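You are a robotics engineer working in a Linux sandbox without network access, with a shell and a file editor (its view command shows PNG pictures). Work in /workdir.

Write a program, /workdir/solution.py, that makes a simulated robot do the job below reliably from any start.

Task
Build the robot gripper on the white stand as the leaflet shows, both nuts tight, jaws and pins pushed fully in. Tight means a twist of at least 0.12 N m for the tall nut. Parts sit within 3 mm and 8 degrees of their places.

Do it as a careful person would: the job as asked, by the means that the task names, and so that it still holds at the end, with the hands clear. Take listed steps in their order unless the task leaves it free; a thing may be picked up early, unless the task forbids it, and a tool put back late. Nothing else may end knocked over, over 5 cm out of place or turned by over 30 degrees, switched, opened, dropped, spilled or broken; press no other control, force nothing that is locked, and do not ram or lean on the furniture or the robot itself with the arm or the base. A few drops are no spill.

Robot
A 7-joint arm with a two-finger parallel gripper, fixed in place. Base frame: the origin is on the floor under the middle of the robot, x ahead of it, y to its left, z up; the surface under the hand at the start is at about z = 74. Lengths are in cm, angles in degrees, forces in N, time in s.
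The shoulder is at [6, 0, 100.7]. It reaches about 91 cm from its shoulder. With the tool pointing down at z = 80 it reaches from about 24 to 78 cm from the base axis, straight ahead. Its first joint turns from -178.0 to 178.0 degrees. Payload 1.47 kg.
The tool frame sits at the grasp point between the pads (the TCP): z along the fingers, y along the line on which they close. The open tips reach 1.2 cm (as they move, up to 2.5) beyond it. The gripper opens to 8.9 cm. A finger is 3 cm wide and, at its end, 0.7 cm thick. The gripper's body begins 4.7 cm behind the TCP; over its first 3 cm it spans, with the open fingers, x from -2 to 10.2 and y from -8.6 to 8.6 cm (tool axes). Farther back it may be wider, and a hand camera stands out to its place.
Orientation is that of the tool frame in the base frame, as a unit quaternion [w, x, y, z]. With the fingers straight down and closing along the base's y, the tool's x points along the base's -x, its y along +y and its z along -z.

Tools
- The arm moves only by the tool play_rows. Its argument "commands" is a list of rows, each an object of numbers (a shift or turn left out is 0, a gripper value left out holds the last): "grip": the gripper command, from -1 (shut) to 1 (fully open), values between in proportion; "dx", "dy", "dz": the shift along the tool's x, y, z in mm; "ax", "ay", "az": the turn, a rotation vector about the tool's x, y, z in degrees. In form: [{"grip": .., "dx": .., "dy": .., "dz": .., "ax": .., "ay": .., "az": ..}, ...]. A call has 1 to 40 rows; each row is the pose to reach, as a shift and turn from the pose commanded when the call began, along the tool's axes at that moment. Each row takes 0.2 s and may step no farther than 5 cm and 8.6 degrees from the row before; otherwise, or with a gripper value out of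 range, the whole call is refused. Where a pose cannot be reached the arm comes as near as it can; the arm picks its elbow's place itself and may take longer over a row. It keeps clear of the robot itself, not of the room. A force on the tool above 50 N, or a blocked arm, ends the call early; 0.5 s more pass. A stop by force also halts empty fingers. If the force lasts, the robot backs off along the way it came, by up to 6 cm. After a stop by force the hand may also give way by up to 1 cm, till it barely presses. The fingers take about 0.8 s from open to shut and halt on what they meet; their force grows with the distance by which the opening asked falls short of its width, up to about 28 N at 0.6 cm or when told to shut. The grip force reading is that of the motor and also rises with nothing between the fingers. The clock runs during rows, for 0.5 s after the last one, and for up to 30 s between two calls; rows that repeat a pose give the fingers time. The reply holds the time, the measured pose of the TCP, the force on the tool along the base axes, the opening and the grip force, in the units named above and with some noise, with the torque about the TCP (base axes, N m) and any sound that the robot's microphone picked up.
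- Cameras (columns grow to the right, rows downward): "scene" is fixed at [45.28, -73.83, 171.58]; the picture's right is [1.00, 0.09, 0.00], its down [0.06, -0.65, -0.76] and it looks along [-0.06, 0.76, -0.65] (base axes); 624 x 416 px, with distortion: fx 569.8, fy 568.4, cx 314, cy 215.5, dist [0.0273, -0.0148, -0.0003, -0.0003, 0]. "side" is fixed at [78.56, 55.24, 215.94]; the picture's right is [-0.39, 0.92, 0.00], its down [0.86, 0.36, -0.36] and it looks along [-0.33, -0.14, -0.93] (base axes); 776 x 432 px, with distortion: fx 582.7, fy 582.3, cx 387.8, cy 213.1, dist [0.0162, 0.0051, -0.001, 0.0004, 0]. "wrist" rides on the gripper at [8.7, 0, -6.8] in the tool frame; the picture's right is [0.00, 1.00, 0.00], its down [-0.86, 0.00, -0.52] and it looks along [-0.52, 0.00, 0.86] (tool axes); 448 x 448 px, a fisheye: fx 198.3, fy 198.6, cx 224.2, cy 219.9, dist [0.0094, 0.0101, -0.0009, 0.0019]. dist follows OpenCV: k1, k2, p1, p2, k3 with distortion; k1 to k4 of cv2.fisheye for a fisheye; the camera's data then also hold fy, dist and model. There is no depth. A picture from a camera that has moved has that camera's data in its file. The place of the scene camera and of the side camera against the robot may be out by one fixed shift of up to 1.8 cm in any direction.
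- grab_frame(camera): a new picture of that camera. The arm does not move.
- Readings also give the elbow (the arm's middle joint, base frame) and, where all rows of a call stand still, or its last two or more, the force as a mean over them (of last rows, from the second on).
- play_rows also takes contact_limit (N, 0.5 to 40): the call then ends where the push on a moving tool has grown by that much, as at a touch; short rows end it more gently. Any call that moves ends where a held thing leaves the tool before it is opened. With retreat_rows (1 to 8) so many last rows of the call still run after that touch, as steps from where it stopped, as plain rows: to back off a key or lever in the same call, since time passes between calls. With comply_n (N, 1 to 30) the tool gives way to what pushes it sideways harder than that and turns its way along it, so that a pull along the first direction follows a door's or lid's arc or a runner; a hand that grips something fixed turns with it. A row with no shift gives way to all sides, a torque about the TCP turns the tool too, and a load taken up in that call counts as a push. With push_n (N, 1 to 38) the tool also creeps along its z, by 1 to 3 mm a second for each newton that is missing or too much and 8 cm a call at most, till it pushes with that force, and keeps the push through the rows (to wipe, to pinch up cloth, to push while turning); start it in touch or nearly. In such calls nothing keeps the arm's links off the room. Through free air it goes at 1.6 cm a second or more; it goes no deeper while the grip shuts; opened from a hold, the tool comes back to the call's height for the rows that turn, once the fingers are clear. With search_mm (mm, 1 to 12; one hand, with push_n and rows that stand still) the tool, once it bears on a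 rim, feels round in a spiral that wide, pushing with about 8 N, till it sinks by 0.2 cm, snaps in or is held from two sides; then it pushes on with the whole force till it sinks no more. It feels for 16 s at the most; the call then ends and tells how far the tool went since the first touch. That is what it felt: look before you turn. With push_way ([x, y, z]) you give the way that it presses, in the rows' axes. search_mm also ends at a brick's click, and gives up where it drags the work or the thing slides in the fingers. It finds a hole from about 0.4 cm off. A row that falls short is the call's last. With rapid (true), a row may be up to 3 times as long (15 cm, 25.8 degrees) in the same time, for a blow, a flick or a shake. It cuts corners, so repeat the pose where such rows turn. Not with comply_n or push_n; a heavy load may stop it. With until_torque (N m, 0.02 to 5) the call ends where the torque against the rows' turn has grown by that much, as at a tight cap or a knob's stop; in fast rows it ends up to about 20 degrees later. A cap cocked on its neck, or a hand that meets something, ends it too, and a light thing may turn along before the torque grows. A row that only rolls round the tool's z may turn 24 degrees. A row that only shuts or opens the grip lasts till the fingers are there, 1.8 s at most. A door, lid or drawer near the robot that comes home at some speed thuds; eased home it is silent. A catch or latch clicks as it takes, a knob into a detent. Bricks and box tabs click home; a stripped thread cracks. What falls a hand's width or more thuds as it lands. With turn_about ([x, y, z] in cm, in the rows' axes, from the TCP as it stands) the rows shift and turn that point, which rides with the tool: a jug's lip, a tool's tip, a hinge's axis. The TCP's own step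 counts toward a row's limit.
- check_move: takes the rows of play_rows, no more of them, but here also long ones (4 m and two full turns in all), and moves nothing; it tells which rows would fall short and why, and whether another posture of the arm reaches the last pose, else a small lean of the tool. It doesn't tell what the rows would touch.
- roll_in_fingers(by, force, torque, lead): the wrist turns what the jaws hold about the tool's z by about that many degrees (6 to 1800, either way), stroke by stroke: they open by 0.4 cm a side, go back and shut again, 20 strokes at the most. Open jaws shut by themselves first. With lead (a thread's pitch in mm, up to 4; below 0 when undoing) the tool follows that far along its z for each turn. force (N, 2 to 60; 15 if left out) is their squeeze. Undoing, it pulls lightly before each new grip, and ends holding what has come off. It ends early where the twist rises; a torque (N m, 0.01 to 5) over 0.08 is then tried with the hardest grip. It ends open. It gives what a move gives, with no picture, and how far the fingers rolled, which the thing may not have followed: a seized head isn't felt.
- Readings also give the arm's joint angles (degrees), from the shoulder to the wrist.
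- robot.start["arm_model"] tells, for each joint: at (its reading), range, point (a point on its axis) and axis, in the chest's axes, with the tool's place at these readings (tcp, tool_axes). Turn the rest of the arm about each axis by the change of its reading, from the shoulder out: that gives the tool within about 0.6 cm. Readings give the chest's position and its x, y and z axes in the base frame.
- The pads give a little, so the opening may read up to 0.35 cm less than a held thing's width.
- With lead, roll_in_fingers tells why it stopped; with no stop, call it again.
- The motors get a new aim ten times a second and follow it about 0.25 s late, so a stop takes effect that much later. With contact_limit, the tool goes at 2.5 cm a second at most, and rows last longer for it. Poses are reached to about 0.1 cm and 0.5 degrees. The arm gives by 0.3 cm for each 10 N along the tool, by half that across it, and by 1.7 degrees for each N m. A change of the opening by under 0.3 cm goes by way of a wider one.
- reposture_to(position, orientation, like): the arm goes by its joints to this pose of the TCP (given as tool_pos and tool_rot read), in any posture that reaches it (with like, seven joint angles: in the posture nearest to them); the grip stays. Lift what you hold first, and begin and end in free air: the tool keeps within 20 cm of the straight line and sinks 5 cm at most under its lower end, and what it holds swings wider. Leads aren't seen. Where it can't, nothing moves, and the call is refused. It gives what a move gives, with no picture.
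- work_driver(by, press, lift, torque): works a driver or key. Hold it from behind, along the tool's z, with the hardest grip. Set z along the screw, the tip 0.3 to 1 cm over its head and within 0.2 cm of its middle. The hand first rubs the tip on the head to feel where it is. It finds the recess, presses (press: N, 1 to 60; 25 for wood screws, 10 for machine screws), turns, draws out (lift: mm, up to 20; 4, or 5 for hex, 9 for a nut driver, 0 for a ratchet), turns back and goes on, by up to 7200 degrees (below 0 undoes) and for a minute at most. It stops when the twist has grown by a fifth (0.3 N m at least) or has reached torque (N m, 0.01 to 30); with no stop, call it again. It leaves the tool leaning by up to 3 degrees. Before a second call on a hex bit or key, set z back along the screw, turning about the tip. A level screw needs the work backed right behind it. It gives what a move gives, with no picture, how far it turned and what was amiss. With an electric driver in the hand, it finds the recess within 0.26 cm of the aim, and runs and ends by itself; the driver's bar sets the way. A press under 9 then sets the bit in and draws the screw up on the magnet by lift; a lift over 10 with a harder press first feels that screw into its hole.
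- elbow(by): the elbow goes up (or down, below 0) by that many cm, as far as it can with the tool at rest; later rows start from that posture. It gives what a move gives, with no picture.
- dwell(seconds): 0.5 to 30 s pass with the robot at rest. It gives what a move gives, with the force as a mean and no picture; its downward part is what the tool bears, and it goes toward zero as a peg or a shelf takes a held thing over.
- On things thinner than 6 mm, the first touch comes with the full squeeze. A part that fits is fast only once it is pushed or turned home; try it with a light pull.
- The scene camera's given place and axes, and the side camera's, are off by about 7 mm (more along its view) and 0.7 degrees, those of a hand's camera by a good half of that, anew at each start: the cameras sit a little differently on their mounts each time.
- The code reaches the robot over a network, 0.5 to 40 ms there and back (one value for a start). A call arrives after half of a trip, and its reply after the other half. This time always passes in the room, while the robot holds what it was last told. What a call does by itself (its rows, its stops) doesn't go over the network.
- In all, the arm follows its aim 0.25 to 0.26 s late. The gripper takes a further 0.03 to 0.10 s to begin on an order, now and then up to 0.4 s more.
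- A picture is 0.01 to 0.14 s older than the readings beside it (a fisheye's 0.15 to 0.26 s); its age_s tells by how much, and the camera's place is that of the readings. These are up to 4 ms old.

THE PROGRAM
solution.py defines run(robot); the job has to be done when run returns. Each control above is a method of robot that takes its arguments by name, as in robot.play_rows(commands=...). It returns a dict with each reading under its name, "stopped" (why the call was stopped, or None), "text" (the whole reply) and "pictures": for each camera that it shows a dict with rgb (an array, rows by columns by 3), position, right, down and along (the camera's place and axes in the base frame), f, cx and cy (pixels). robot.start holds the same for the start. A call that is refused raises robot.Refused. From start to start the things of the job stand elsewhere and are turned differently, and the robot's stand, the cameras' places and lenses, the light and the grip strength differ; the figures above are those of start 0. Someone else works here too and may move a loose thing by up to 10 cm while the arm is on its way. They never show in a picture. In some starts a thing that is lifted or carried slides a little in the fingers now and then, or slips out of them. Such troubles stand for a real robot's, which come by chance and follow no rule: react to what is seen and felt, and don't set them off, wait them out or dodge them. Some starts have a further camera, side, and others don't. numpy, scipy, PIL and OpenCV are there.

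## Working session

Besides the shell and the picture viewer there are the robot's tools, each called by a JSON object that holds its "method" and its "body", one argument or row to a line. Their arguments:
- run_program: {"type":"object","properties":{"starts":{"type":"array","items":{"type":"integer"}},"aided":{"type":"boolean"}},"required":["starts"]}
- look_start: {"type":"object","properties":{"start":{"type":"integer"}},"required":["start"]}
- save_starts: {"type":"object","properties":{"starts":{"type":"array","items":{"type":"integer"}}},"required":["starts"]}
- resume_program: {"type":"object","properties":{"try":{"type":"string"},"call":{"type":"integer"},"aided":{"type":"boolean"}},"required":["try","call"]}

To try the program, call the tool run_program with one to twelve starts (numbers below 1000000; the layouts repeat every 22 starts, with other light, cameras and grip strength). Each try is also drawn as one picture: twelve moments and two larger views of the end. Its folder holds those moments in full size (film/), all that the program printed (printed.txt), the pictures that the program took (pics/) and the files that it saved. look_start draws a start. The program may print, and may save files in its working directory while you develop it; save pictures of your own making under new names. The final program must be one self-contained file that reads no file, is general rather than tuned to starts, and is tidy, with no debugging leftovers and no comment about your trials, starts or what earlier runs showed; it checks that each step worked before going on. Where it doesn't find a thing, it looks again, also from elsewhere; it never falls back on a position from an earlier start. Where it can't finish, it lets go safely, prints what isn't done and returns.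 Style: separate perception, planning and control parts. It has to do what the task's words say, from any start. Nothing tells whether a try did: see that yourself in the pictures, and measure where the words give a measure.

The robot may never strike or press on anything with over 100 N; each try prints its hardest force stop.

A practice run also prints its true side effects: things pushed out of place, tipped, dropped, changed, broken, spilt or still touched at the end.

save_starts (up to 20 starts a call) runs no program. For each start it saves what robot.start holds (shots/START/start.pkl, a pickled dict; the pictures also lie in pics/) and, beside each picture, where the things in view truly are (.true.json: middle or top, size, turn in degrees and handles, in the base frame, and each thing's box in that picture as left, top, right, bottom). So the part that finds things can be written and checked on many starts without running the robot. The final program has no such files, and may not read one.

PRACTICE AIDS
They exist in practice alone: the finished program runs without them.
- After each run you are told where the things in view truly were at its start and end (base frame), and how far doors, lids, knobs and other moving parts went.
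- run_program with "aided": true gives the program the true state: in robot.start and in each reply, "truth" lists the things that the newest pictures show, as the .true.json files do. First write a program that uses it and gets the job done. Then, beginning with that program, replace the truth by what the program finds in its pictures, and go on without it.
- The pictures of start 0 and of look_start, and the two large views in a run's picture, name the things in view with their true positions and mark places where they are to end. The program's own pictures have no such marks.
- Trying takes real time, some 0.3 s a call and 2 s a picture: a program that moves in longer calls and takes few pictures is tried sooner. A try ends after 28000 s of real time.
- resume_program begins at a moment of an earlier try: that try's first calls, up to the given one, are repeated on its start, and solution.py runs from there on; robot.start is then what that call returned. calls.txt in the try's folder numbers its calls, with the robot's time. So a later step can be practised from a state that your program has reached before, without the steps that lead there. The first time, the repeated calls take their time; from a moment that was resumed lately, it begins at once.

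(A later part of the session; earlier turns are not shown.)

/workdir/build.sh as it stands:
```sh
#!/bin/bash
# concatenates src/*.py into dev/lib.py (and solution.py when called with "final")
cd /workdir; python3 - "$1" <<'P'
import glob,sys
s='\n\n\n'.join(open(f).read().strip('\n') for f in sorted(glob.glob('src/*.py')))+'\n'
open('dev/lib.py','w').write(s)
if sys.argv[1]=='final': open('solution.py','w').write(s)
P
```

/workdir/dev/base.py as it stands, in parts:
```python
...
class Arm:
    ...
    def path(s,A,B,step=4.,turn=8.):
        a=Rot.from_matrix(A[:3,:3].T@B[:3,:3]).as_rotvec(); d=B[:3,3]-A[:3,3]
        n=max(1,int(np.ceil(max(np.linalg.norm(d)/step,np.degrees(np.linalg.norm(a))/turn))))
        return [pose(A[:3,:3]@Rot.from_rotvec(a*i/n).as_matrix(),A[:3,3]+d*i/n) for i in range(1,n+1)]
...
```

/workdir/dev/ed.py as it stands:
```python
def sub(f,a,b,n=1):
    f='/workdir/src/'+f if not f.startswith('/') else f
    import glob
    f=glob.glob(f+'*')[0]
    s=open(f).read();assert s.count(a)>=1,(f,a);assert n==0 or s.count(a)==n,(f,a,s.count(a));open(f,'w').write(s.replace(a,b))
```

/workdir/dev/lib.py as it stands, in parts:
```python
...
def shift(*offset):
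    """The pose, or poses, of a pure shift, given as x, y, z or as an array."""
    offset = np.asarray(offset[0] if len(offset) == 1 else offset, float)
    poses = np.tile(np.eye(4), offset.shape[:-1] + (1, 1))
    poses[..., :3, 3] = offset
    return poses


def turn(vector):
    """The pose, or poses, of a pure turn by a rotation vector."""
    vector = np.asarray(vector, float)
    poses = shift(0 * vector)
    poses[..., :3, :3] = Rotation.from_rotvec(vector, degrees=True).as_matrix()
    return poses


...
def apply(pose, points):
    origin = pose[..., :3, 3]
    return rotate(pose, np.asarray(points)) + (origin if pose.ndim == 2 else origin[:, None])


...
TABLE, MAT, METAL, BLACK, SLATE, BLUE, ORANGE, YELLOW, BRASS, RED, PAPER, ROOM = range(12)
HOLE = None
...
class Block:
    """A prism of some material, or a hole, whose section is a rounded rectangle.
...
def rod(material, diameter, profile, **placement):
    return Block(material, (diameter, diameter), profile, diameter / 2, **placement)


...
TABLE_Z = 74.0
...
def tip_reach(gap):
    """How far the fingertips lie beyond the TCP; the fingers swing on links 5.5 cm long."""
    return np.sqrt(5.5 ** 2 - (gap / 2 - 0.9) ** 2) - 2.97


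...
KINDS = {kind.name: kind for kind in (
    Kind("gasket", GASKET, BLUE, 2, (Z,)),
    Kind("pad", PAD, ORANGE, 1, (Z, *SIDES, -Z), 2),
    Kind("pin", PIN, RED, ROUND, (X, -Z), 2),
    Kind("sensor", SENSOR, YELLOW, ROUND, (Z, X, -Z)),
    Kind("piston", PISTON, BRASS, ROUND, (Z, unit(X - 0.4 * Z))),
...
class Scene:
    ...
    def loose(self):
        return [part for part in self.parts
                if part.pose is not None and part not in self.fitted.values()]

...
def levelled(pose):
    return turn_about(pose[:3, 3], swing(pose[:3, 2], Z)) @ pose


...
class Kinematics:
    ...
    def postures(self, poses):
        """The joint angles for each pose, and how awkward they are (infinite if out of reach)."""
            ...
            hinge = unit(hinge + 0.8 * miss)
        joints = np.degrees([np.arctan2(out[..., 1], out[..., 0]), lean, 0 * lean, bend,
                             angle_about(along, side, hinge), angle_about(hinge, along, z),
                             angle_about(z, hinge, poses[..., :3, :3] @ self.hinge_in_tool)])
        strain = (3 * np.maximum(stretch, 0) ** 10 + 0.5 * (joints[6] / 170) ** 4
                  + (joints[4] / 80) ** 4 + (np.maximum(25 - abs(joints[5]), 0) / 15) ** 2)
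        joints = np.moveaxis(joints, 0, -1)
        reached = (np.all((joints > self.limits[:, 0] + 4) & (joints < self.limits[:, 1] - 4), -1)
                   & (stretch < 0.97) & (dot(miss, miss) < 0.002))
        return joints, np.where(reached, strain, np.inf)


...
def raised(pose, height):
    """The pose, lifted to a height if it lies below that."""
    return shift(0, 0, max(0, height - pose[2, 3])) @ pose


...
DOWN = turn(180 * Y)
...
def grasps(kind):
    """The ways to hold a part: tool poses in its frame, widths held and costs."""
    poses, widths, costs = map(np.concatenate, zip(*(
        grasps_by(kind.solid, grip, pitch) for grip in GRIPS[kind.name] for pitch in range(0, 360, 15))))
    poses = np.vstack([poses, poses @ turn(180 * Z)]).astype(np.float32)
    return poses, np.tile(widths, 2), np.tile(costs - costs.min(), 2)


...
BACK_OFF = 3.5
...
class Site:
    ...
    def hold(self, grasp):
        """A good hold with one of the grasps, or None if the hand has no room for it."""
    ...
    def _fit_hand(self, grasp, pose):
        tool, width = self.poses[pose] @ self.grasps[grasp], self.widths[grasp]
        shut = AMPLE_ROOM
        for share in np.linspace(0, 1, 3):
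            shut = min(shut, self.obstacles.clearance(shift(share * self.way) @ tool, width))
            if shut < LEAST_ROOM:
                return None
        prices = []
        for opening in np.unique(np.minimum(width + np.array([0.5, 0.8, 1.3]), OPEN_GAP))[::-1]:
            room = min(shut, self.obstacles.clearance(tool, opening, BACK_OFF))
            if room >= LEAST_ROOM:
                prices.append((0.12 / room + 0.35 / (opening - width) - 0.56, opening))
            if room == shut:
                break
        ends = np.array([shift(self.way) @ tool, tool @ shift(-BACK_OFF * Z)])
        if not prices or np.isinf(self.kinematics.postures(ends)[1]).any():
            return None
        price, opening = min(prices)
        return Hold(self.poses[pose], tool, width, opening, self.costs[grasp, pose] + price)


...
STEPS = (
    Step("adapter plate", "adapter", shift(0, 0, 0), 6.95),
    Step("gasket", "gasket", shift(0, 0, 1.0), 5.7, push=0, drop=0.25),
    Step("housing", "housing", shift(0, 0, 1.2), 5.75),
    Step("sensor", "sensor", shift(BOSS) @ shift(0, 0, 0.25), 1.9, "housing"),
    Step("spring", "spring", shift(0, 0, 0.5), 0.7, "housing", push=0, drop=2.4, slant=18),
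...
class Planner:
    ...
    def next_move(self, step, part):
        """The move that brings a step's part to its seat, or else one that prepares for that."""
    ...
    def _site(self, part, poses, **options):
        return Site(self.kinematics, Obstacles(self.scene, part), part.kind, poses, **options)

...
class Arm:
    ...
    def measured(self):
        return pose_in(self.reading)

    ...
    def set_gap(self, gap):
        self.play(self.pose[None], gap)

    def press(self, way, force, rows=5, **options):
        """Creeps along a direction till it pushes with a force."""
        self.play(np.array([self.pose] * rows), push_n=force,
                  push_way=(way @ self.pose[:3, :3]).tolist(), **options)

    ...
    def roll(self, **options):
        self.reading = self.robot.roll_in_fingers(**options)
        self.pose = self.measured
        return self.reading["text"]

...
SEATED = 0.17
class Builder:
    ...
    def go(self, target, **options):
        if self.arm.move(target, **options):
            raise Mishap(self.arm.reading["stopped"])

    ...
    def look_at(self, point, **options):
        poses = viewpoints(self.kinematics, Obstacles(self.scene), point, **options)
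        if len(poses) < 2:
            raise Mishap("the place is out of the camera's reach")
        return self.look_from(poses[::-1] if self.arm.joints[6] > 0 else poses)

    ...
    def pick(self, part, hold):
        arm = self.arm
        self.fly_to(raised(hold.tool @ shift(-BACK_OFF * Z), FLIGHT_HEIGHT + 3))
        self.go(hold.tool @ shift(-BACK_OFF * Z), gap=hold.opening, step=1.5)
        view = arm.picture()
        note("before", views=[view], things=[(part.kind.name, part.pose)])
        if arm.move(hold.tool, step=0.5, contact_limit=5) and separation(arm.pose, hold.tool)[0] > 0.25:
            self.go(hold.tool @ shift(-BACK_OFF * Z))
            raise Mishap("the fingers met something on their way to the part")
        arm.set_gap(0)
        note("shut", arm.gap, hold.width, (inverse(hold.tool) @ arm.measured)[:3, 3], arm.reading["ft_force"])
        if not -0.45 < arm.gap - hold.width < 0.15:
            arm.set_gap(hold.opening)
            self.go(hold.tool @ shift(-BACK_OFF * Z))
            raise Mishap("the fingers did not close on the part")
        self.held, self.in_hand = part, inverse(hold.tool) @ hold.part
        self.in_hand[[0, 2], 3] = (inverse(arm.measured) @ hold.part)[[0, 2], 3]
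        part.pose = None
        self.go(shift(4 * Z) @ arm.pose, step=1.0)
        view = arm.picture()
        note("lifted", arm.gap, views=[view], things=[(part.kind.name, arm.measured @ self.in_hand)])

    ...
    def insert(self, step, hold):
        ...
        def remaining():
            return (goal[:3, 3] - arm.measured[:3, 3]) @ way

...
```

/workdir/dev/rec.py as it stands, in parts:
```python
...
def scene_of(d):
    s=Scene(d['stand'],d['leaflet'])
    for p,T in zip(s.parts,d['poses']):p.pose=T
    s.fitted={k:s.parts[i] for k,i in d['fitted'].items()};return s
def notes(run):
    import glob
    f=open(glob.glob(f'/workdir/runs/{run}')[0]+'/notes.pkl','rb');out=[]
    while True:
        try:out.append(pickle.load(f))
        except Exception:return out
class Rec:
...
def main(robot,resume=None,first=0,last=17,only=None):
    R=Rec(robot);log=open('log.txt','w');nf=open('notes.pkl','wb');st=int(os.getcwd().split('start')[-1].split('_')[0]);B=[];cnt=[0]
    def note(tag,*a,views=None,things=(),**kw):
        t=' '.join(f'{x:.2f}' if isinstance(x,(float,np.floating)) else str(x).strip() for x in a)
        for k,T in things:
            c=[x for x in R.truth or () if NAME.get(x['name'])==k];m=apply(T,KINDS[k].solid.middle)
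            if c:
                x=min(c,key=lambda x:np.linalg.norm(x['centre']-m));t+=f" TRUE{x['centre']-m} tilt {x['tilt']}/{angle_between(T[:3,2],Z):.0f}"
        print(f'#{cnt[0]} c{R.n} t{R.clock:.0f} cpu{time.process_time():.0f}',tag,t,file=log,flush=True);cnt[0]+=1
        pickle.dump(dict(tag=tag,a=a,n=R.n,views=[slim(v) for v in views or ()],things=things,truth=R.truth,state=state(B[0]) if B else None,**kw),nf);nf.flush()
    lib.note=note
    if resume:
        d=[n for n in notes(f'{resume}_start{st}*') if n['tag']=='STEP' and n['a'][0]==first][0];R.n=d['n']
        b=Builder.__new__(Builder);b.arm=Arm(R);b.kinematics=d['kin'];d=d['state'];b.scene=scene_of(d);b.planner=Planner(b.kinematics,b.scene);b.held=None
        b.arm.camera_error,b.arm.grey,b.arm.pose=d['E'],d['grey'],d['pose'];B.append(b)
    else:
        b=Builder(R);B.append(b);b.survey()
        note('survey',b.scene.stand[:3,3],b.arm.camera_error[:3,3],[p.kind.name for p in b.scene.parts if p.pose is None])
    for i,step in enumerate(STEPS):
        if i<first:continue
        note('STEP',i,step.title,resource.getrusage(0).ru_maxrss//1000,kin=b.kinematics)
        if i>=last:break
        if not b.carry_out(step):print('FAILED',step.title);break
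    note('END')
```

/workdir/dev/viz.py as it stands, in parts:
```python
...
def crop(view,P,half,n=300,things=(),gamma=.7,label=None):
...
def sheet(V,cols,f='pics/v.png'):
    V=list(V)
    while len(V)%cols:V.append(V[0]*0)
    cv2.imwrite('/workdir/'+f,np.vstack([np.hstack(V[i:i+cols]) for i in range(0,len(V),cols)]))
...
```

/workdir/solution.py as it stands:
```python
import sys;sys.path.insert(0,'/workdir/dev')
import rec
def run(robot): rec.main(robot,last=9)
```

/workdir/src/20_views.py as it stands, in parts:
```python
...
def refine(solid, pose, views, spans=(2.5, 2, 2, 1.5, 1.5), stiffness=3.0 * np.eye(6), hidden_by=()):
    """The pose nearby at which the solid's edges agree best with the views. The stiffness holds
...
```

```bash
cd /workdir
grep -E "check|mishap|push" runs/008_start10/log.txt | head -14| cut -c1-130; sed -n '/STEP 7/,$p' runs/008_start10/log.txt | grep -vE "before|lifted"| cut -c1-420; grep -E "roll_in" runs/008_start10/rec.txt | cut -c1-700; grep -c REFUSED runs/008*/rec.txt
```

```text
#10 c96 t158 cpu22 check [-0.09  0.01  0.08] [ 0.02  0.72 -0.03] TRUE[-0.    0.05 -0.03] tilt 0/1
#19 c134 t209 cpu23 check [-0.04 -0.03  0.19] [ 0.22  0.17 -0.13] TRUE[ 0.03 -0.01 -0.04] tilt 0/0
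#29 c174 t275 cpu24 check [-0.09 -0.03  0.16] [-0.06  0.37 -0.6 ] TRUE[ 0.04  0.02 -0.01] tilt 0/0
#38 c201 t308 cpu25 push 0.11 [-1.7, 0.1, 7.9]
#39 c215 t322 cpu25 check [0.05 0.13 0.27] [-0.09 -0.25 -5.47] TRUE[ 0.06  0.06 -0.09] tilt 0/0
#48 c257 t370 cpu26 check [-0.11  0.12  2.22] [-0.1   3.53  3.26] TRUE[-0.09  0.09 -2.11] tilt 0/4
#57 c283 t403 cpu27 push 0.12 [-1.3, 0.5, 2.5]
#58 c295 t418 cpu27 check [0.   0.09 0.15] [ 0.36 -0.4   4.58] TRUE[-0.05  0.04 -0.01] tilt 0/1
#68 c338 t485 cpu29 check [-0.   -0.02  0.23] [0.22 0.19 1.15] TRUE[ 0.03  0.04 -0.03] tilt 0/0
#78 c376 t548 cpu30 check [-0.34  0.25  1.1 ] [5.33 5.55 2.26] TRUE[  1.17 -23.47  -8.64] tilt 0/8
#88 c416 t652 cpu31 check [-0.22  0.27  0.64] [-1.1  -3.61 -3.89] TRUE[-0.3  -0.26  0.01] tilt 0/4
#69 c338 t485 cpu29 STEP 7 front nut 267
#70 c347 t496 cpu29 locate nut 0.69 0.85 0.03 72.05 TRUE[ 4.73 -1.68  0.05] tilt 0/0
#71 c347 t496 cpu30 plan nut True 0.80 1.60
#73 c353 t504 cpu30 shut 1.63 1.60 [0.06 0.04 0.01] [0.7, 0.2, 0.5]
#75 c361 t512 cpu30 ready 1.63 TRUE[  1.24 -23.22 -10.12] tilt 0/0
#76 c363 t515 cpu30 in True 1.25 [-0.2, -0.1, 0.0]
#77 c364 t534 cpu30 roll  1.00
#78 c376 t548 cpu30 check [-0.34  0.25  1.1 ] [5.33 5.55 2.26] TRUE[  1.17 -23.47  -8.64] tilt 0/8
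#79 c376 t548 cpu30 STEP 8 back nut 267
#80 c387 t560 cpu30 locate nut 0.75 0.85 0.07 6.00 TRUE[0.02 0.02 0.05] tilt 0/0
#81 c387 t560 cpu31 plan nut True 0.45 1.60
#83 c393 t569 cpu31 shut 1.66 1.60 [0.04 0.04 0.06] [0.5, -0.4, 0.5]
#85 c401 t577 cpu31 ready 1.66 TRUE[ 0.05 -0.04  0.02] tilt 1/0
#86 c403 t581 cpu31 in True 0.84 [0.6, -0.2, 0.9]
#87 c404 t639 cpu31 roll  0.65
#88 c416 t652 cpu31 check [-0.22  0.27  0.64] [-1.1  -3.61 -3.89] TRUE[-0.3  -0.26  0.01] tilt 0/4
#89 c416 t652 cpu31 STEP 9 right jaw 267
#90 c416 t652 cpu31 END 
364 roll_in_fingers {'by': 1800, 'force': 15, 'torque': 0.2, 'lead': 1.0} => clock: 534.3 | tool_pos: [43.77, -2.02, 86.77] | tool_rot: [0.003, 0.985, 0.173, 0.0] | ft_force: [0.1, -0.3, 0.6] | mean force: [0.01, 0.29, -0.12] | torque: [-0.01, 0.01, 0.01] | finger_gap: 0.02 | grip_force: 23.1 | joint angles: [-1.0, -8.8, -1.9, 144.4, -0.8, 44.4, -22.3] | heard: thud | fingers rolled: 160.0 | strokes: 2 | stopped: the grip shut on nothing
404 roll_in_fingers {'by': 1800, 'force': 15, 'torque': 0.2, 'lead': 1.0} => clock: 639.3 | tool_pos: [49.99, -2.03, 86.37] | tool_rot: [-0.004, -0.397, 0.918, 0.002] | ft_force: [0.2, 0.0, 1.0] | mean force: [0.22, 0.03, -0.14] | torque: [-0.02, -0.01, -0.04] | finger_gap: 2.54 | grip_force: 0.2 | joint angles: [-1.5, 3.1, -1.2, 131.6, 0.1, 45.8, 130.4] | fingers rolled: 853.0 | strokes: 7
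runs/008_start10/rec.txt:0
runs/008_start9/rec.txt:0
```

```bash
cd /workdir/dev; cat > show.py <<'E'
"""show.py RUN half px  note-indices... : crops of the notes' views with overlays"""
from viz import *
from rec import notes,fat,scene_of
def show(items,half,n,cols=None,plain=False):
    V=[];C={}
    for run,i in items:
        N=C.setdefault(run,None) or notes(run);C[run]=N;d=N[i]
        th=[(KINDS[k].solid,T) for k,T in d['things']];c=apply(th[0][1],th[0][0].middle)
        for v in map(fat,d['views']):V.append(crop(v,c,half,n,() if plain else th,label=f"{run.split('start')[-1]}#{i} {d['tag']}"))
    sheet(V,cols or max(1,1260//n))
if __name__=='__main__':
    show([(sys.argv[1],int(i)) for i in sys.argv[4:]],abs(float(sys.argv[2])),int(sys.argv[3]),plain=float(sys.argv[2])<0)
E
python3 show.py 008_start10 -3.2 250 75 78 85 88 48 58 47 46; grep -E "^(362|363|402|403) " ../runs/008_start10/rec.txt | cut -c1-400;  grep -E " (in|search) " ../runs/008_start10/log.txt | cut -c1-200; grep search_mm ../runs/008_start10/rec.txt | sed 's/tool_pos.*joint angles//' | cut -c1-500
```

```text
362 play_rows {'commands': 10, 'contact_limit': 5} => clock: 514.4 | tool_pos: [43.71, -2.12, 87.05] | tool_rot: [0.0, 1.0, 0.0, -0.001] | ft_force: [0.6, 1.8, 0.1] | torque: [0.03, 0.0, 0.0] | finger_gap: 1.63 | grip_force: 27.3 | joint angles: [-3.1, -9.2, -0.2, 144.2, 0.0, 45.1, -3.2]
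363 play_rows {'commands': 4, 'contact_limit': 5} => clock: 515.4 | tool_pos: [43.7, -2.07, 87.02] | tool_rot: [0.0, 1.0, 0.0, 0.0] | ft_force: [-0.2, -0.1, 0.0] | torque: [0.0, -0.05, 0.04] | finger_gap: 1.63 | grip_force: 27.6 | joint angles: [-3.0, -9.2, -0.1, 144.3, 0.0, 44.9, -3.1] | stopped in row 2: the force on the tool changed by as much as was asked; the commanded pose now lies on the ro
402 play_rows {'commands': 10, 'contact_limit': 5} => clock: 579.5 | tool_pos: [50.49, -2.08, 86.96] | tool_rot: [0.0, 1.0, 0.0, 0.001] | ft_force: [-1.4, 1.2, 1.8] | torque: [0.0, 0.05, 0.01] | finger_gap: 1.66 | grip_force: 27.7 | joint angles: [-15.3, 3.1, 12.7, 130.7, -0.9, 46.2, -2.0]
403 play_rows {'commands': 4, 'contact_limit': 5} => clock: 580.6 | tool_pos: [50.39, -2.03, 86.56] | tool_rot: [0.0, 1.0, 0.0, 0.002] | ft_force: [0.6, -0.2, 0.9] | torque: [0.0, 0.01, -0.05] | finger_gap: 1.66 | grip_force: 27.8 | joint angles: [-15.2, 3.3, 12.6, 131.2, -1.0, 45.4, -1.8] | stopped in row 3: the force on the tool changed by as much as was asked; the commanded pose now lies on the
#8 c82 t122 cpu22 in True 5.21 [0.3, -0.3, -1.1]
#9 c83 t142 cpu22 search  -0.07 [0.1, -6.4, 1.2]
#18 c121 t196 cpu23 in False 0.08 [1.1, -0.3, -0.7]
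#27 c160 t243 cpu24 in True 0.18 [-0.3, -0.3, -2.2]
#28 c161 t260 cpu24 search  0.15 [2.2, -3.4, 3.3]
#37 c200 t306 cpu25 in True 0.12 [-1.0, 0.1, 0.8]
#47 c245 t355 cpu26 in False -0.06 [-0.3, 0.3, 0.3]
#56 c282 t402 cpu27 in True 0.12 [-0.8, -0.5, 0.1]
#66 c325 t455 cpu29 in True 0.20 [0.6, 0.5, -3.0]
#67 c326 t472 cpu29 search  0.15 [-2.6, 0.5, 6.5]
#76 c363 t515 cpu30 in True 1.25 [-0.2, -0.1, 0.0]
#86 c403 t581 cpu31 in True 0.84 [0.6, -0.2, 0.9]
83 play_rows {'commands': 5, 'push_n': 8.0, 'push_way': [0.0, 0.0, 1.0], 'search_mm': 3} => clock: 142.1 | : [-1.4, 7.0, -1.1, 141.4, -0.5, 31.5, -2.1] | the tool went since the first touch: [-0.07, 0.11, -0.06]
161 play_rows {'commands': 5, 'push_n': 8.0, 'push_way': [-0.0, -0.0, 1.0], 'search_mm': 3} => clock: 259.7 | : [-1.8, 1.5, -0.9, 141.0, 0.0, 36.5, -2.4] | the tool went since the first touch: [-0.1, 0.05, -0.05]
326 play_rows {'commands': 5, 'push_n': 8.0, 'push_way': [0.0, -0.0, 1.0], 'search_mm': 3} => clock: 471.9 | : [2.3, -1.4, -2.2, 138.9, -0.1, 42.5, -91.1] | the tool went since the first touch: [-0.11, 0.04, -0.05]Traceback (most recent call last):
  File "/workdir/dev/show.py", line 12, in <module>
    show([(sys.argv[1],int(i)) for i in sys.argv[4:]],abs(float(sys.argv[2])),int(sys.argv[3]),plain=float(sys.argv[2])<0)
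    ~~~~^^^^^^^^^^^^^^^^^^^^^^^^^^^^^^^^^^^^^^^^^^^^^^^^^^^^^^^^^^^^^^^^^^^^^^^^^^^^^^^^^^^^^^^^^^^^^^^^^^^^^^^^^^^^^^^^^^
  File "/workdir/dev/show.py", line 8, in show
    th=[(KINDS[k].solid,T) for k,T in d['things']];c=apply(th[0][1],th[0][0].middle)
                                                           ~~^^^
IndexError: list index out of range
```

View /workdir/pics/v.png

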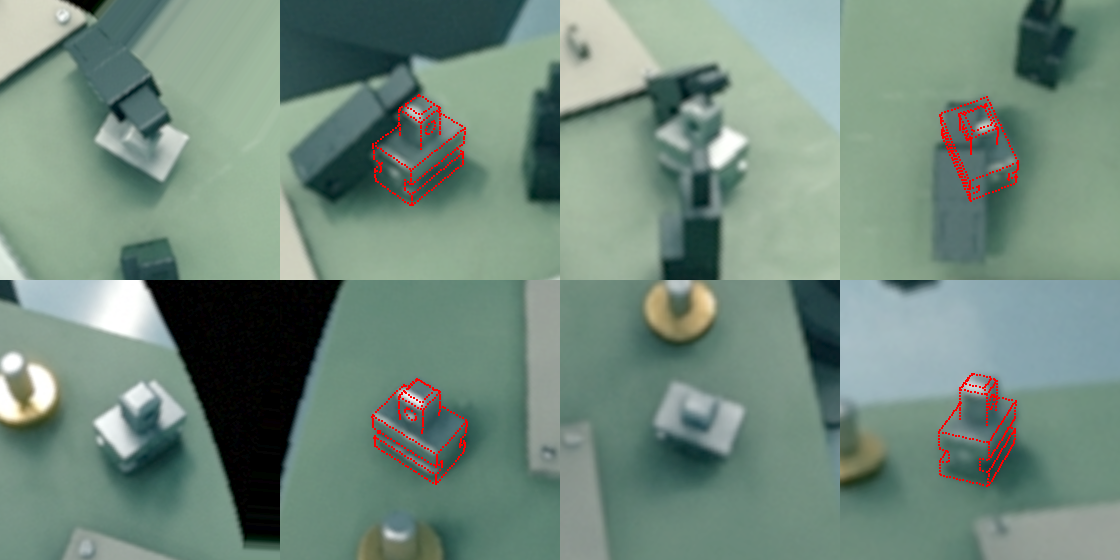

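```bash
cd /workdir/dev; python3 show.py 008_start10 -3.2 250 75 85 88 46 31 48 55 35 58
```

```text
(no output)
```

View /workdir/pics/v.png

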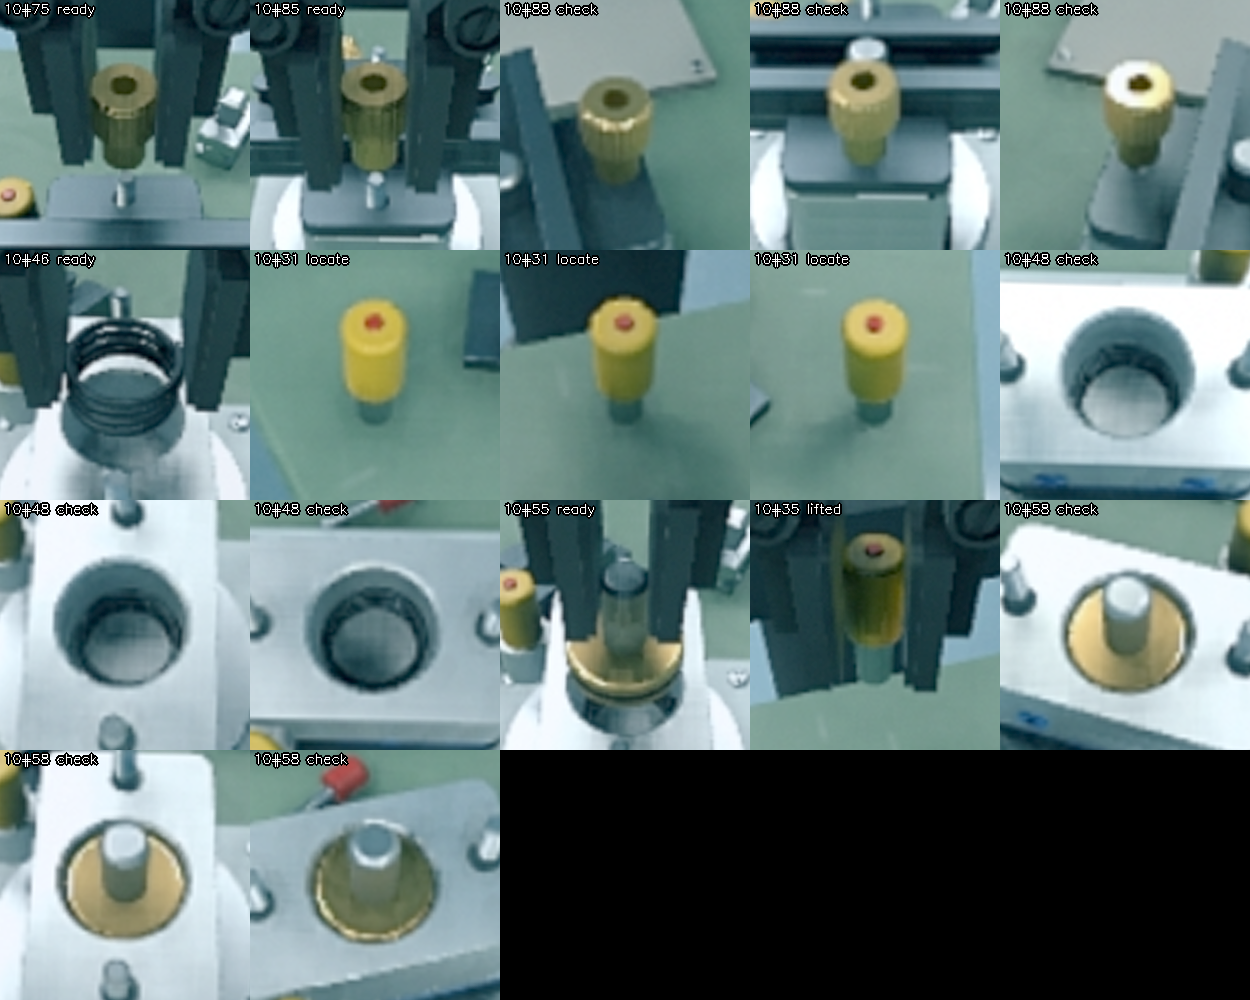

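```bash
cd /workdir
cd dev; python3 - <<'E'
from ed import sub
sub('11_','Block(BLACK, (5.6, 8.4), [0, 1.0], 1.3),\n    rod(HOLE, 1.68, [0, 1.0]),\n    *(rod(HOLE, 0.78, [0, 1.0]','Block(BLACK, (5.6, 8.4), [0, 1.05], 1.3),\n    rod(HOLE, 1.68, [0, 1.05]),\n    *(rod(HOLE, 0.78, [0, 1.05]')
sub('11_','[0.25, 2.15]','[0.45, 2.15]');sub('11_','[0.5, 3.6]','[0.6, 3.6]')
sub('32_','shift(0, 0, 1.0), 5.7','shift(0, 0, 1.1), 5.6');sub('32_','shift(0, 0, 1.2), 5.75','shift(0, 0, 1.31), 5.65')
sub('32_','shift(0, 0, 0.25), 1.9','shift(0, 0, 0.42), 1.75');sub('32_','shift(0, 0, 0.5), 0.7, "housing", push=0, drop=2.4','shift(0, 0, 0.6), 0.7, "housing", push=0, drop=2.3')
sub('32_','2.05), 1.55','2.2), 1.4');sub('32_','4.8), 2.15','4.94), 2.0');sub('32_','5.4), 1.55, screwed=True','5.55), 0.7, drop=0.7, screwed=True',2)
sub('32_','''        return self._site(part, poses, way=-(step.travel + 1) * way,
                          steepest=1 if step.screwed else 50)''','''        site = self._site(part, poses, way=-(step.travel + 1) * way, steepest=1 if step.screwed else 50)
        if step.screwed:
            site.costs[np.abs(site.grasps[:, 0, 3]) > 0.01] = np.inf
        return site''')
sub('41_','scene.stand = levelled(stand)','scene.stand = shift(0, 0, 0.05) @ levelled(stand)')
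sub('41_','''        if step.screwed:
            note("roll", arm.roll(by=1800, force=15, torque=0.2, lead=1.0).split("clock")[0], remaining())
        else:
            if remaining() > SEATED:
                arm.press(way, max(step.push, 8), search_mm=3)
                note("search", arm.reading["text"].split("clock")[0], remaining(), arm.reading["ft_force"])
            elif step.push:
                arm.press(way, step.push)
                note("push", remaining(), arm.reading["ft_force"])
''','''        if remaining() > SEATED:
            arm.press(way, max(step.push, 8), search_mm=3)
            note("search", arm.reading["stopped"], remaining(), arm.reading["ft_force"], arm.reading.get("heard"))
        elif step.push:
            arm.press(way, step.push)
            note("push", remaining(), arm.reading["ft_force"], arm.reading.get("heard"))
        if step.screwed:
            arm.set_gap(2.5)
            tcp = hold.part[:3, 3] + (1.55 + tip_reach(hold.width)) * Z
            self.go(shift(tcp - goal[:3, 3]) @ goal)
            for _ in range(6):
                arm.roll(by=1800, force=15, torque=0.2, lead=1.0)
                note("roll", arm.reading["text"].split("joint angles")[1].replace("\\n", "|")[-300:], (tcp - arm.measured[:3, 3]))
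                if arm.reading["stopped"]:
                    break
''')
sub('41_','''        views = self.look_at(part.middle, slant=step.slant)
        pose = refine(part.kind.solid, part.pose, views,''','''        if step.drop:
            part.pose = seat
        views = self.look_at(part.middle, slant=step.slant)
        pose = refine(part.kind.solid, part.pose, views,''')
E
cd ..; ./build.sh; cd dev; python3 - <<'E'
from rec import *
N=notes('008_start9');K=N[77]['kin'];sc=scene_of(N[79]['state']);P=Planner(K,sc)
p=[p for p in sc.loose() if p.kind.name=='nut'][0];m=P.next_move(STEPS[7],p);print(m.final,m.transfer.cost)
T=m.transfer.take.tool;print(T,K.postures(T))
for h in(84.5,88,92,100):print(K.postures(raised(T@shift(-BACK_OFF*Z),h)))
print(K.postures(sc.stand @ shift(0, -4, 25) @ turn(-90 * Z) @ DOWN))
E
```

```text
False 0.8692398765889142
[[ 0.97  0.02  0.26 77.84]
 [ 0.02 -1.    0.    4.88]
 [ 0.26 -0.   -0.97 78.15]
 [ 0.    0.    0.    1.  ]] (array([ 4.05, 52.05,  0.  , 75.21, -1.3 , 37.77,  3.99]), array(0.02))
(array([ 4.11, 44.36,  0.  , 77.7 , -1.19, 42.97,  3.9 ]), array(0.01))
(array([ 4.13, 41.9 ,  0.  , 75.94, -1.11, 47.19,  3.8 ]), array(0.02))
(array([ 4.14, 39.77,  0.  , 72.81, -1.03, 52.44,  3.68]), array(0.04))
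(array([ 4.17, 38.34,  0.  , 62.07, -0.91, 64.62,  3.47]), array(0.24))
(array([ 30.29,   5.01,   0.  , 102.33,   0.  ,  72.66, -14.73]), array(0.))
```

```bash
cd /workdir/dev; python3 - <<'E'
from ed import sub
sub('30_','stretch < 0.97','stretch < 0.98')
sub('31_','tool @ shift(-BACK_OFF * Z)])','tool @ shift(-BACK_OFF * Z),\n                         raised(tool, TABLE_Z + 20)])')
sub('/workdir/dev/rec.py',"b.scene=scene_of(d);","b.scene=scene_of(d);b.scene.stand[2,3]+=.05*(resume=='008');")
E
cd ..; ./build.sh; cat > solution.py <<'E'
import sys;sys.path.insert(0,'/workdir/dev')
import rec
def run(robot): rec.main(robot,resume='008',first=7)
E
```

```text
(no output)
```

{"method": "resume_program", "body": {
  "try": "008_start10",
  "call": 338,
  "aided": true
}}

```text
start 10: the program ran to its end; ended at 1584 s after 615 calls; force stops 0; side effects: none; picture: runs/009_start10/film.png
truly, at the start (base frame, cm): adapter plate middle [48.4, 13.5, 75.3], turned -90.0 degrees; flat gasket middle [49.2, 20.9, 75.8], turned -90.0 degrees; gripper housing middle [37.0, 31.6, 76.6], turned 12.0 degrees; return spring middle [40.9, 7.6, 75.3], turned 5.0 degrees; gripper piston middle [56.8, 31.0, 76.5], turned 18.0 degrees; piston sensor middle [29.5, -4.2, 76.2], turned 132.0 degrees; jaw guide middle [37.6, -6.5, 75.5], turned 141.0 degrees; base jaw middle [34.8, 3.4, 76.0], turned 149.0 degrees; gripper finger middle [27.7, -38.1, 75.1], turned -135.0 degrees; locking pin middle [46.6, 5.4, 74.7], turned -60.0 degrees; finger pad middle [30.6, -24.1, 75.0], turned 63.0 degrees; base jaw middle [47.1, -50.5, 76.0], turned -52.0 degrees; gripper finger middle [50.2, -26.5, 77.9], turned 50.0 degrees; locking pin middle [60.3, -8.0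, 74.7], turned -148.0 degrees; finger pad middle [40.7, -30.6, 75.8], turned 110.0 degrees; tall nut middle [45.3, -25.3, 76.1], turned -146.0 degrees
truly, at the end (base frame, cm): adapter plate middle [47.0, -2.0, 77.5], turned -90.0 degrees; flat gasket middle [47.0, -2.0, 78.2], turned 90.0 degrees; gripper housing middle [47.0, -3.1, 80.1], turned -90.0 degrees; return spring middle [47.0, -1.8, 79.7], turned 103.0 degrees; gripper piston middle [47.0, -2.0, 82.2], turned -10.0 degrees; piston sensor middle [44.3, -5.5, 80.9], turned 57.0 degrees; jaw guide middle [47.0, -2.0, 82.9], turned -89.0 degrees; base jaw middle [47.0, 0.4, 84.6], turned 92.0 degrees; gripper finger middle [47.0, 0.3, 88.0], turned 93.0 degrees; locking pin middle [46.3, 0.3, 85.7], turned 78.0 degrees; finger pad middle [47.0, -0.3, 90.4], turned 91.0 degrees; base jaw middle [47.1, -4.3, 84.6], turned 90.0 degrees; gripper finger middle [47.1, -4.3, 88.0], turned -90.0 degrees; locking pin middle [46.4, -4.3, 85.7], turned -89.0 degrees; finger pad middle [47.1, -3.7, 90.4], turned -89.0 degrees; tall nut middle [50.0, -2.0, 83.9], turned -141.0 degrees
left finger: the arm finds no way to its aim
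left finger: the arm finds no way to its aim
right pad: the fingers did not close on the part
right pad: the part is no longer where it was
```

```bash
cd /workdir; ls runs | tail -1; grep -vE "before|lifted|shut" runs/009*/log.txt | cut -d' ' -f1,5- | cut -c1-260
```

```text
009_start10
#0 STEP 7 front nut 107
#1 locate nut 0.74 0.85 0.07 7.71 TRUE[ 4.72 -1.68 -0.  ] tilt 0/0
#2 plan nut True 0.11 1.60
#6 ready 1.63 TRUE[  1.22 -23.29 -10.2 ] tilt 0/0
#7 in False 0.01 [-0.3, 4.1, 3.2]
#8 push 0.01 [-3.2, 4.0, 5.3] None
#9 roll : [-14.5, -8.2, 11.4, 143.6, 2.7, 44.7, 155.4]|elbow: [7.01, 0.8, 130.22]|chest position: [-0.0, -0.0, 100.7]|chest axes: [[1.0, 0.0, 0.0], [0.0, 1.0, 0.0], [0.0, 0.0, 1.0]]|fingers rolled: 1060.0|strokes: 7 [-0.05 -0.02  0.62]
#10 roll : [-13.8, -8.2, 10.8, 144.3, 2.0, 43.5, 156.2]|elbow: [7.26, 0.56, 130.45]|chest position: [-0.0, -0.0, 100.7]|chest axes: [[1.0, 0.0, 0.0], [0.0, 1.0, 0.0], [0.0, 0.0, 1.0]]|fingers rolled: 1080.0|strokes: 8 [-0.01 -0.03  0.93]
#11 roll : [-0.8, -8.2, -2.1, 144.7, -0.6, 43.0, -6.5]|elbow: [6.88, 0.01, 130.43]|chest position: [-0.0, -0.0, 100.7]|chest axes: [[1.0, 0.0, 0.0], [0.0, 1.0, 0.0], [0.0, 0.0, 1.0]]|fingers rolled: 363.0|strokes: 5|stopped: the twist at the wrist rose to the 
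#12 check [-0.02 -0.04  0.11] [-0.9  -0.24 -0.13] TRUE[  1.32 -23.29  -7.87] tilt 0/1
#13 STEP 8 back nut 154
#14 locate nut 0.77 0.86 0.10 3.86 TRUE[ 0.01  0.   -0.  ] tilt 0/0
#15 plan nut True 0.03 1.60
#19 ready 1.64 TRUE[-0.02 -0.02 -0.04] tilt 0/0
#20 in True 0.00 [0.3, -0.1, -0.2]
#21 push 0.00 [-3.4, 0.3, 5.2] None
#22 roll : [-1.0, 2.6, -1.3, 131.7, -1.1, 45.9, 148.7]|elbow: [12.69, -0.02, 129.66]|chest position: [-0.0, -0.0, 100.7]|chest axes: [[1.0, 0.0, 0.0], [0.0, 1.0, 0.0], [0.0, 0.0, 1.0]]|fingers rolled: 1050.0|strokes: 7 [ 0.03 -0.    0.7 ]
#23 roll : [2.4, 3.4, -5.0, 131.1, -0.3, 46.4, 148.0]|elbow: [13.01, -0.12, 129.5]|chest position: [-0.0, -0.0, 100.7]|chest axes: [[1.0, 0.0, 0.0], [0.0, 1.0, 0.0], [0.0, 0.0, 1.0]]|fingers rolled: 1080.0|strokes: 7 [-0.02  0.1   0.93]
#24 roll : [0.1, 3.1, -2.7, 131.6, 0.0, 45.7, 55.9]|elbow: [12.83, -0.31, 129.67]|chest position: [-0.0, -0.0, 100.7]|chest axes: [[1.0, 0.0, 0.0], [0.0, 1.0, 0.0], [0.0, 0.0, 1.0]]|fingers rolled: 323.0|strokes: 4|stopped: the twist at the wrist rose to the t
#25 check [-0.02 -0.01  0.1 ] [-0.11 -0.19 -2.52] TRUE[ 0.01  0.01 -0.05] tilt 0/0
#26 STEP 9 right jaw 161
#27 locate jaw 0.61 0.51 0.07 0.56 TRUE[ 0.05 -0.03 -0.  ] tilt 0/0
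#28 plan jaw True 0.76 2.20
#32 ready 2.22 TRUE[ 0.02 -0.   -0.  ] tilt 0/0
#33 in False -0.07 [2.3, -2.3, -0.9]
#34 push -0.16 [2.0, -13.5, -0.3] None
#35 check [-0.05 -0.01  0.03] [ 0.29 -0.47 -0.44] TRUE[-0.   -0.04 -0.03] tilt 0/1
#36 STEP 10 left jaw 161
#37 locate jaw 0.58 0.45 0.10 0.61 TRUE[-0.02  0.07 -0.  ] tilt 0/0
#38 plan jaw True 1.00 2.20
#42 ready 2.21 TRUE[-0.02 -0.01 -0.03] tilt 0/0
#43 in False -0.08 [-1.3, 3.1, 1.3]
#44 push -0.19 [-0.5, 13.2, 2.4] None
#45 check [-0.03 -0.03 -0.03] [-0.53 -0.45  0.75] TRUE[-0.04 -0.02  0.02] tilt 0/1
#46 STEP 11 right finger 163
#47 locate finger 0.71 0.78 0.10 1.14 TRUE[-0.   -0.04 -0.05] tilt 0/0
#48 plan finger True 0.13 2.10
#52 ready 2.07 TRUE[ 0.    0.08 -0.03] tilt 0/0
#53 in False -0.05 [-0.5, 0.3, 1.8]
#54 push -0.05 [-2.8, 0.6, 11.1] None
#55 check [ 0.01  0.02 -0.02] [0.26 0.53 0.02] TRUE[-0.02  0.02 -0.01] tilt 0/1
#56 STEP 12 left finger 168
#57 locate finger 0.71 0.42 0.09 0.02 TRUE[-0.06  0.06 -0.  ] tilt 90/90
#58 plan finger False 5.25 2.10
#62 mishap the arm finds no way to its aim
#63 locate finger 0.67 0.51 0.08 0.18 TRUE[ 0.01  0.05 -0.  ] tilt 90/90
#64 plan finger True 4.94 2.10
#68 mishap the arm finds no way to its aim
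#69 locate finger 0.75 0.76 0.05 0.01 TRUE[ 0.05  0.06 -0.05] tilt 90/90
#70 plan finger False 5.10 2.20
#74 locate finger 0.66 0.77 0.04 1.11 TRUE[-0.04  0.01 -0.05] tilt 0/0
#75 plan finger True 0.11 2.10
#79 ready 2.14 TRUE[-0.01 -0.02  0.01] tilt 0/0
#80 in True 1.43 [0.2, -0.4, -0.3]
#81 search None 0.02 [-2.3, -4.8, 9.7] None
#82 check [ 0.17 -0.02  0.04] [-0.25  0.51 -0.56] TRUE[ 0.04 -0.03 -0.01] tilt 0/1
#83 STEP 13 right pin 198
#84 locate pin 0.62 0.83 0.11 21.95 TRUE[-0.05 -0.03  0.01] tilt 0/90
#85 plan pin True 2.04 1.38
#89 ready 1.40 TRUE[ 0.03  0.04 -0.02] tilt 17/90
#90 in True -0.10 [-0.9, -0.8, 0.0]
#91 push -0.18 [-13.1, -1.3, 7.8] None
#92 check [-0.08 -0.08  0.1 ] [-0.31 -0.03 -0.  ] TRUE[ 0.07 -0.08  0.07] tilt 34/90
#93 STEP 14 left pin 198
#94 locate pin 0.57 0.44 0.15 12.48 TRUE[0.02 0.07 0.01] tilt 124/90
#95 plan pin False 6.87 1.38
#99 locate pin 0.69 0.70 0.19 23.80 TRUE[-0.09  0.    0.01] tilt 124/90
#100 plan pin True 2.33 1.38
#104 ready 1.36 TRUE[ 0.02 -0.06  0.06] tilt 109/90
#105 in True 0.00 [-1.0, 0.1, 0.6]
#106 push -0.14 [-13.8, -0.3, 7.6] None
#107 check [0.   0.05 0.06] [ 2.29  2.91 -0.06] TRUE[-0.02  0.02  0.01] tilt 101/92
#108 STEP 15 right pad 198
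#109 locate pad 0.80 0.90 0.07 1.06 TRUE[ 0.05 -0.01 -0.  ] tilt 0/0
#110 plan pad True 0.09 2.20
#113 mishap the fingers did not close on the part
#114 locate pad 0.01 -1.00 1.34 116.22 TRUE[-4.87 -7.53 -0.57] tilt 0/75
#115 mishap the part is no longer where it was
#116 locate pad 0.80 0.95 0.08 0.24 TRUE[ 0.05  0.02 -0.  ] tilt 0/0
#117 plan pad True 0.09 2.20
#121 ready 2.18 TRUE[-0.01 -0.01 -0.01] tilt 0/0
#122 in False 0.01 [-0.8, -0.5, 4.2]
#123 push -0.00 [-3.2, -0.4, 13.8] None
#124 check [-0.01  0.03 -0.04] [-0.32  1.15 -0.54] TRUE[ 0.04 -0.05 -0.02] tilt 0/1
#125 STEP 16 left pad 198
#126 locate pad 0.80 0.82 0.11 0.58 TRUE[ 0.05 -0.02 -0.  ] tilt 0/0
#127 plan pad True 0.30 2.20
#131 ready 2.21 TRUE[-0.02  0.09 -0.02] tilt 0/0
#132 in False -0.00 [-0.3, 0.4, 3.0]
#133 push -0.01 [-3.0, 0.9, 13.1] None
#134 check [-0.05 -0.02 -0.03] [-0.6   0.19  0.31] TRUE[-0.   -0.   -0.04] tilt 0/1
#135 END 
```

```bash
cd /workdir
grep roll_in runs/009*/rec.txt | sed -n '3p' | sed 's/.*fingers rolled//' ; grep roll_in runs/009*/rec.txt | sed -n '1,3p' | cut -c90-290; grep REFUSED runs/009*/rec.txt | sed -n '1p;8p' | cut -c1-600;  grep -B1 REFUSED runs/009*/rec.txt | grep -v REFUSED| sed 's/ft_force.*joint/ /' | cut -c1-250; cd dev;  python3 show.py 009_start10 -5.5 310 134 107 45 112 89 104
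```

```text
: 363.0 | strokes: 5 | stopped: the twist at the wrist rose to the torque asked for
 | tool_pos: [44.05, -2.02, 86.71] | tool_rot: [-0.002, -0.168, 0.986, 0.003] | ft_force: [1.2, 0.1, -0.3] | mean force: [0.28, 0.06, -0.04] | torque: [0.0, -0.03, -0.02] | finger_gap: 2.54 | grip_forc
 | tool_pos: [44.01, -2.01, 86.4] | tool_rot: [0.002, -0.167, 0.986, -0.002] | ft_force: [-0.5, 0.0, 0.8] | mean force: [-0.2, -0.06, -0.1] | torque: [0.0, 0.02, 0.03] | finger_gap: 2.54 | grip_force: 
 | tool_pos: [43.99, -2.02, 86.38] | tool_rot: [0.001, 0.999, 0.035, 0.004] | ft_force: [0.3, 0.4, 0.1] | mean force: [-0.09, 0.01, -0.07] | torque: [-0.01, -0.01, -0.01] | finger_gap: 2.54 | grip_forc
REFUSED reposture_to {'position': [50.21, -20.99, 91.24], 'orientation': [0.13, 0.84, -0.22, 0.48], 'like': [-19.73, 8.23, 0.0, 159.94, 11.88, -48.39, -2.8]} it found no way there; nothing moved
REFUSED reposture_to {'position': [46.89, 2.21, 102.14], 'orientation': [0.28, 0.64, 0.66, -0.27], 'like': [25.72, -3.22, 0.0, 118.55, -40.37, 87.44, -55.89]} it found no way there; nothing moved
562 play_rows {'commands': 4} => clock: 1094.4 | tool_pos: [27.6, -37.99, 91.31] | tool_rot: [0.258, -0.041, 0.965, 0.012] |   angles: [-68.6, -5.6, -3.3, 136.9, 39.6, 48.9, 76.5]
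--
614 play_rows {'commands': 7} => clock: 1165.2 | tool_pos: [27.46, -39.16, 102.18] | tool_rot: [0.125, 0.874, -0.301, 0.361] |   angles: [-88.6, -7.7, 4.3, 127.2, -125.7, -39.5, 96.8]Traceback (most recent call last):
  File "/workdir/dev/show.py", line 12, in <module>
    show([(sys.argv[1],int(i)) for i in sys.argv[4:]],abs(float(sys.argv[2])),int(sys.argv[3]),plain=float(sys.argv[2])<0)
    ~~~~^^^^^^^^^^^^^^^^^^^^^^^^^^^^^^^^^^^^^^^^^^^^^^^^^^^^^^^^^^^^^^^^^^^^^^^^^^^^^^^^^^^^^^^^^^^^^^^^^^^^^^^^^^^^^^^^^^
  File "/workdir/dev/show.py", line 8, in show
    th=[(KINDS[k].solid,T) for k,T in d['things']];c=apply(th[0][1],th[0][0].middle)
                                                           ~~^^^
IndexError: list index out of range
```

```bash
cd /workdir/dev;  python3 show.py 009_start10 -5.5 310 134 107 111 89 45 104; grep -E "^(55[5-9]|56[0-5]|60[7-9]|61[0-6]) " ../runs/009*/rec.txt | grep -v grab | sed 's/ft_force.*finger_gap/gap/; s/clock.*tool_pos//; s/.position.*like//' | cut -c1-220
```

```text
555 dwell {'seconds': 0.5} => : [25.87, -38.37, 80.24] | tool_rot: [0.259, -0.043, 0.965, 0.01] | gap: 3.4 | grip_force: 0.0 | joint angles: [-66.1, 9.3, -6.1, 139.2, 55.1, 37.9, 56.4]
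557 play_rows {'commands': 7, 'contact_limit': 5} => : [27.68, -38.22, 77.18] | tool_rot: [0.26, -0.043, 0.965, 0.01] | gap: 3.4 | grip_force: 0.1 | joint angles: [-69.9, 14.9, 1.1, 137.7, 60.3, 33.3, 52.8]
558 play_rows {'commands': 1} => : [27.68, -38.22, 77.18] | tool_rot: [0.259, -0.043, 0.965, 0.01] | gap: 2.09 | grip_force: 27.8 | joint angles: [-69.9, 14.9, 1.1, 137.7, 60.3, 33.3, 52.9]
559 play_rows {'commands': 4} => : [27.63, -38.11, 81.22] | tool_rot: [0.258, -0.041, 0.965, 0.012] | gap: 2.09 | grip_force: 28.2 | joint angles: [-68.9, 8.1, -0.8, 138.9, 53.2, 37.1, 60.8]
560 dwell {'seconds': 0.5} => : [27.64, -38.12, 81.19] | tool_rot: [0.258, -0.041, 0.965, 0.012] | gap: 2.09 | grip_force: 27.6 | joint angles: [-68.9, 8.2, -0.8, 138.9, 53.3, 37.1, 60.8]
562 play_rows {'commands': 4} => : [27.6, -37.99, 91.31] | tool_rot: [0.258, -0.041, 0.965, 0.012] | gap: 2.09 | grip_force: 28.4 | joint angles: [-68.6, -5.6, -3.3, 136.9, 39.6, 48.9, 76.5]
563 play_rows {'commands': 1} => : [27.57, -38.12, 91.36] | tool_rot: [0.258, -0.041, 0.965, 0.012] | gap: 8.9 | grip_force: 0.2 | joint angles: [-68.6, -5.4, -3.4, 136.6, 39.7, 49.0, 76.4] | heard: thud
564 reposture_to {': [44.99, 7.33, 0.0, 107.6, -0.0, 65.07, -135.05]} => : [41.95, 35.91, 97.03] | tool_rot: [0.001, 0.001, 1.0, -0.001] | gap: 8.9 | grip_force: 0.1 | joint angles: [43.1, 7.3, 2.0, 107.6, -0.4, 65.1, -1
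565 dwell {'seconds': 0.5} => : [41.97, 35.94, 96.99] | tool_rot: [0.0, 0.0, 1.0, -0.001] | gap: 8.9 | grip_force: 0.0 | joint angles: [43.1, 7.4, 2.1, 107.5, -0.4, 65.1, -134.7]
607 dwell {'seconds': 0.5} => : [25.52, -37.66, 79.59] | tool_rot: [0.125, 0.874, -0.301, 0.361] | gap: 3.32 | grip_force: 0.1 | joint angles: [-82.3, 22.0, -4.0, 157.7, -48.9, -45.7, 1.6]
609 play_rows {'commands': 7, 'contact_limit': 5} => : [27.56, -39.19, 77.09] | tool_rot: [0.125, 0.874, -0.301, 0.361] | gap: 3.32 | grip_force: 0.1 | joint angles: [-81.0, 29.1, -0.3, 153.2, -41.7, -46.8, -2.2]
610 play_rows {'commands': 1} => : [27.56, -39.2, 77.09] | tool_rot: [0.126, 0.874, -0.301, 0.361] | gap: 2.07 | grip_force: 27.4 | joint angles: [-81.0, 29.1, -0.3, 153.2, -41.7, -46.8, -2.2]
611 play_rows {'commands': 4} => : [27.33, -39.14, 80.97] | tool_rot: [0.125, 0.874, -0.301, 0.361] | gap: 2.07 | grip_force: 27.6 | joint angles: [-83.9, 19.8, 0.4, 154.7, -49.6, -41.0, 5.7]
612 dwell {'seconds': 0.5} => : [27.31, -39.16, 81.02] | tool_rot: [0.125, 0.874, -0.301, 0.361] | gap: 2.07 | grip_force: 27.4 | joint angles: [-84.0, 19.7, 0.4, 154.7, -49.7, -41.0, 5.7]
614 play_rows {'commands': 7} => : [27.46, -39.16, 102.18] | tool_rot: [0.125, 0.874, -0.301, 0.361] | gap: 2.07 | grip_force: 28.5 | joint angles: [-88.6, -7.7, 4.3, 127.2, -125.7, -39.5, 96.8]
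615 play_rows {'commands': 1} => : [27.47, -39.16, 102.36] | tool_rot: [0.125, 0.874, -0.301, 0.361] | gap: 8.88 | grip_force: 0.1 | joint angles: [-88.6, -7.8, 4.3, 126.9, -126.0, -39.7, 97.2] | heard: thud
616 reposture_to {': [44.99, 7.33, 0.0, 107.6, -0.0, 65.07, -135.05]} => : [41.95, 35.99, 97.06] | tool_rot: [0.001, -0.002, 1.0, 0.0] | gap: 8.88 | grip_force: 0.1 | joint angles: [42.4, 7.3, 2.9, 107.6, -0.5, 65.1, -13
```

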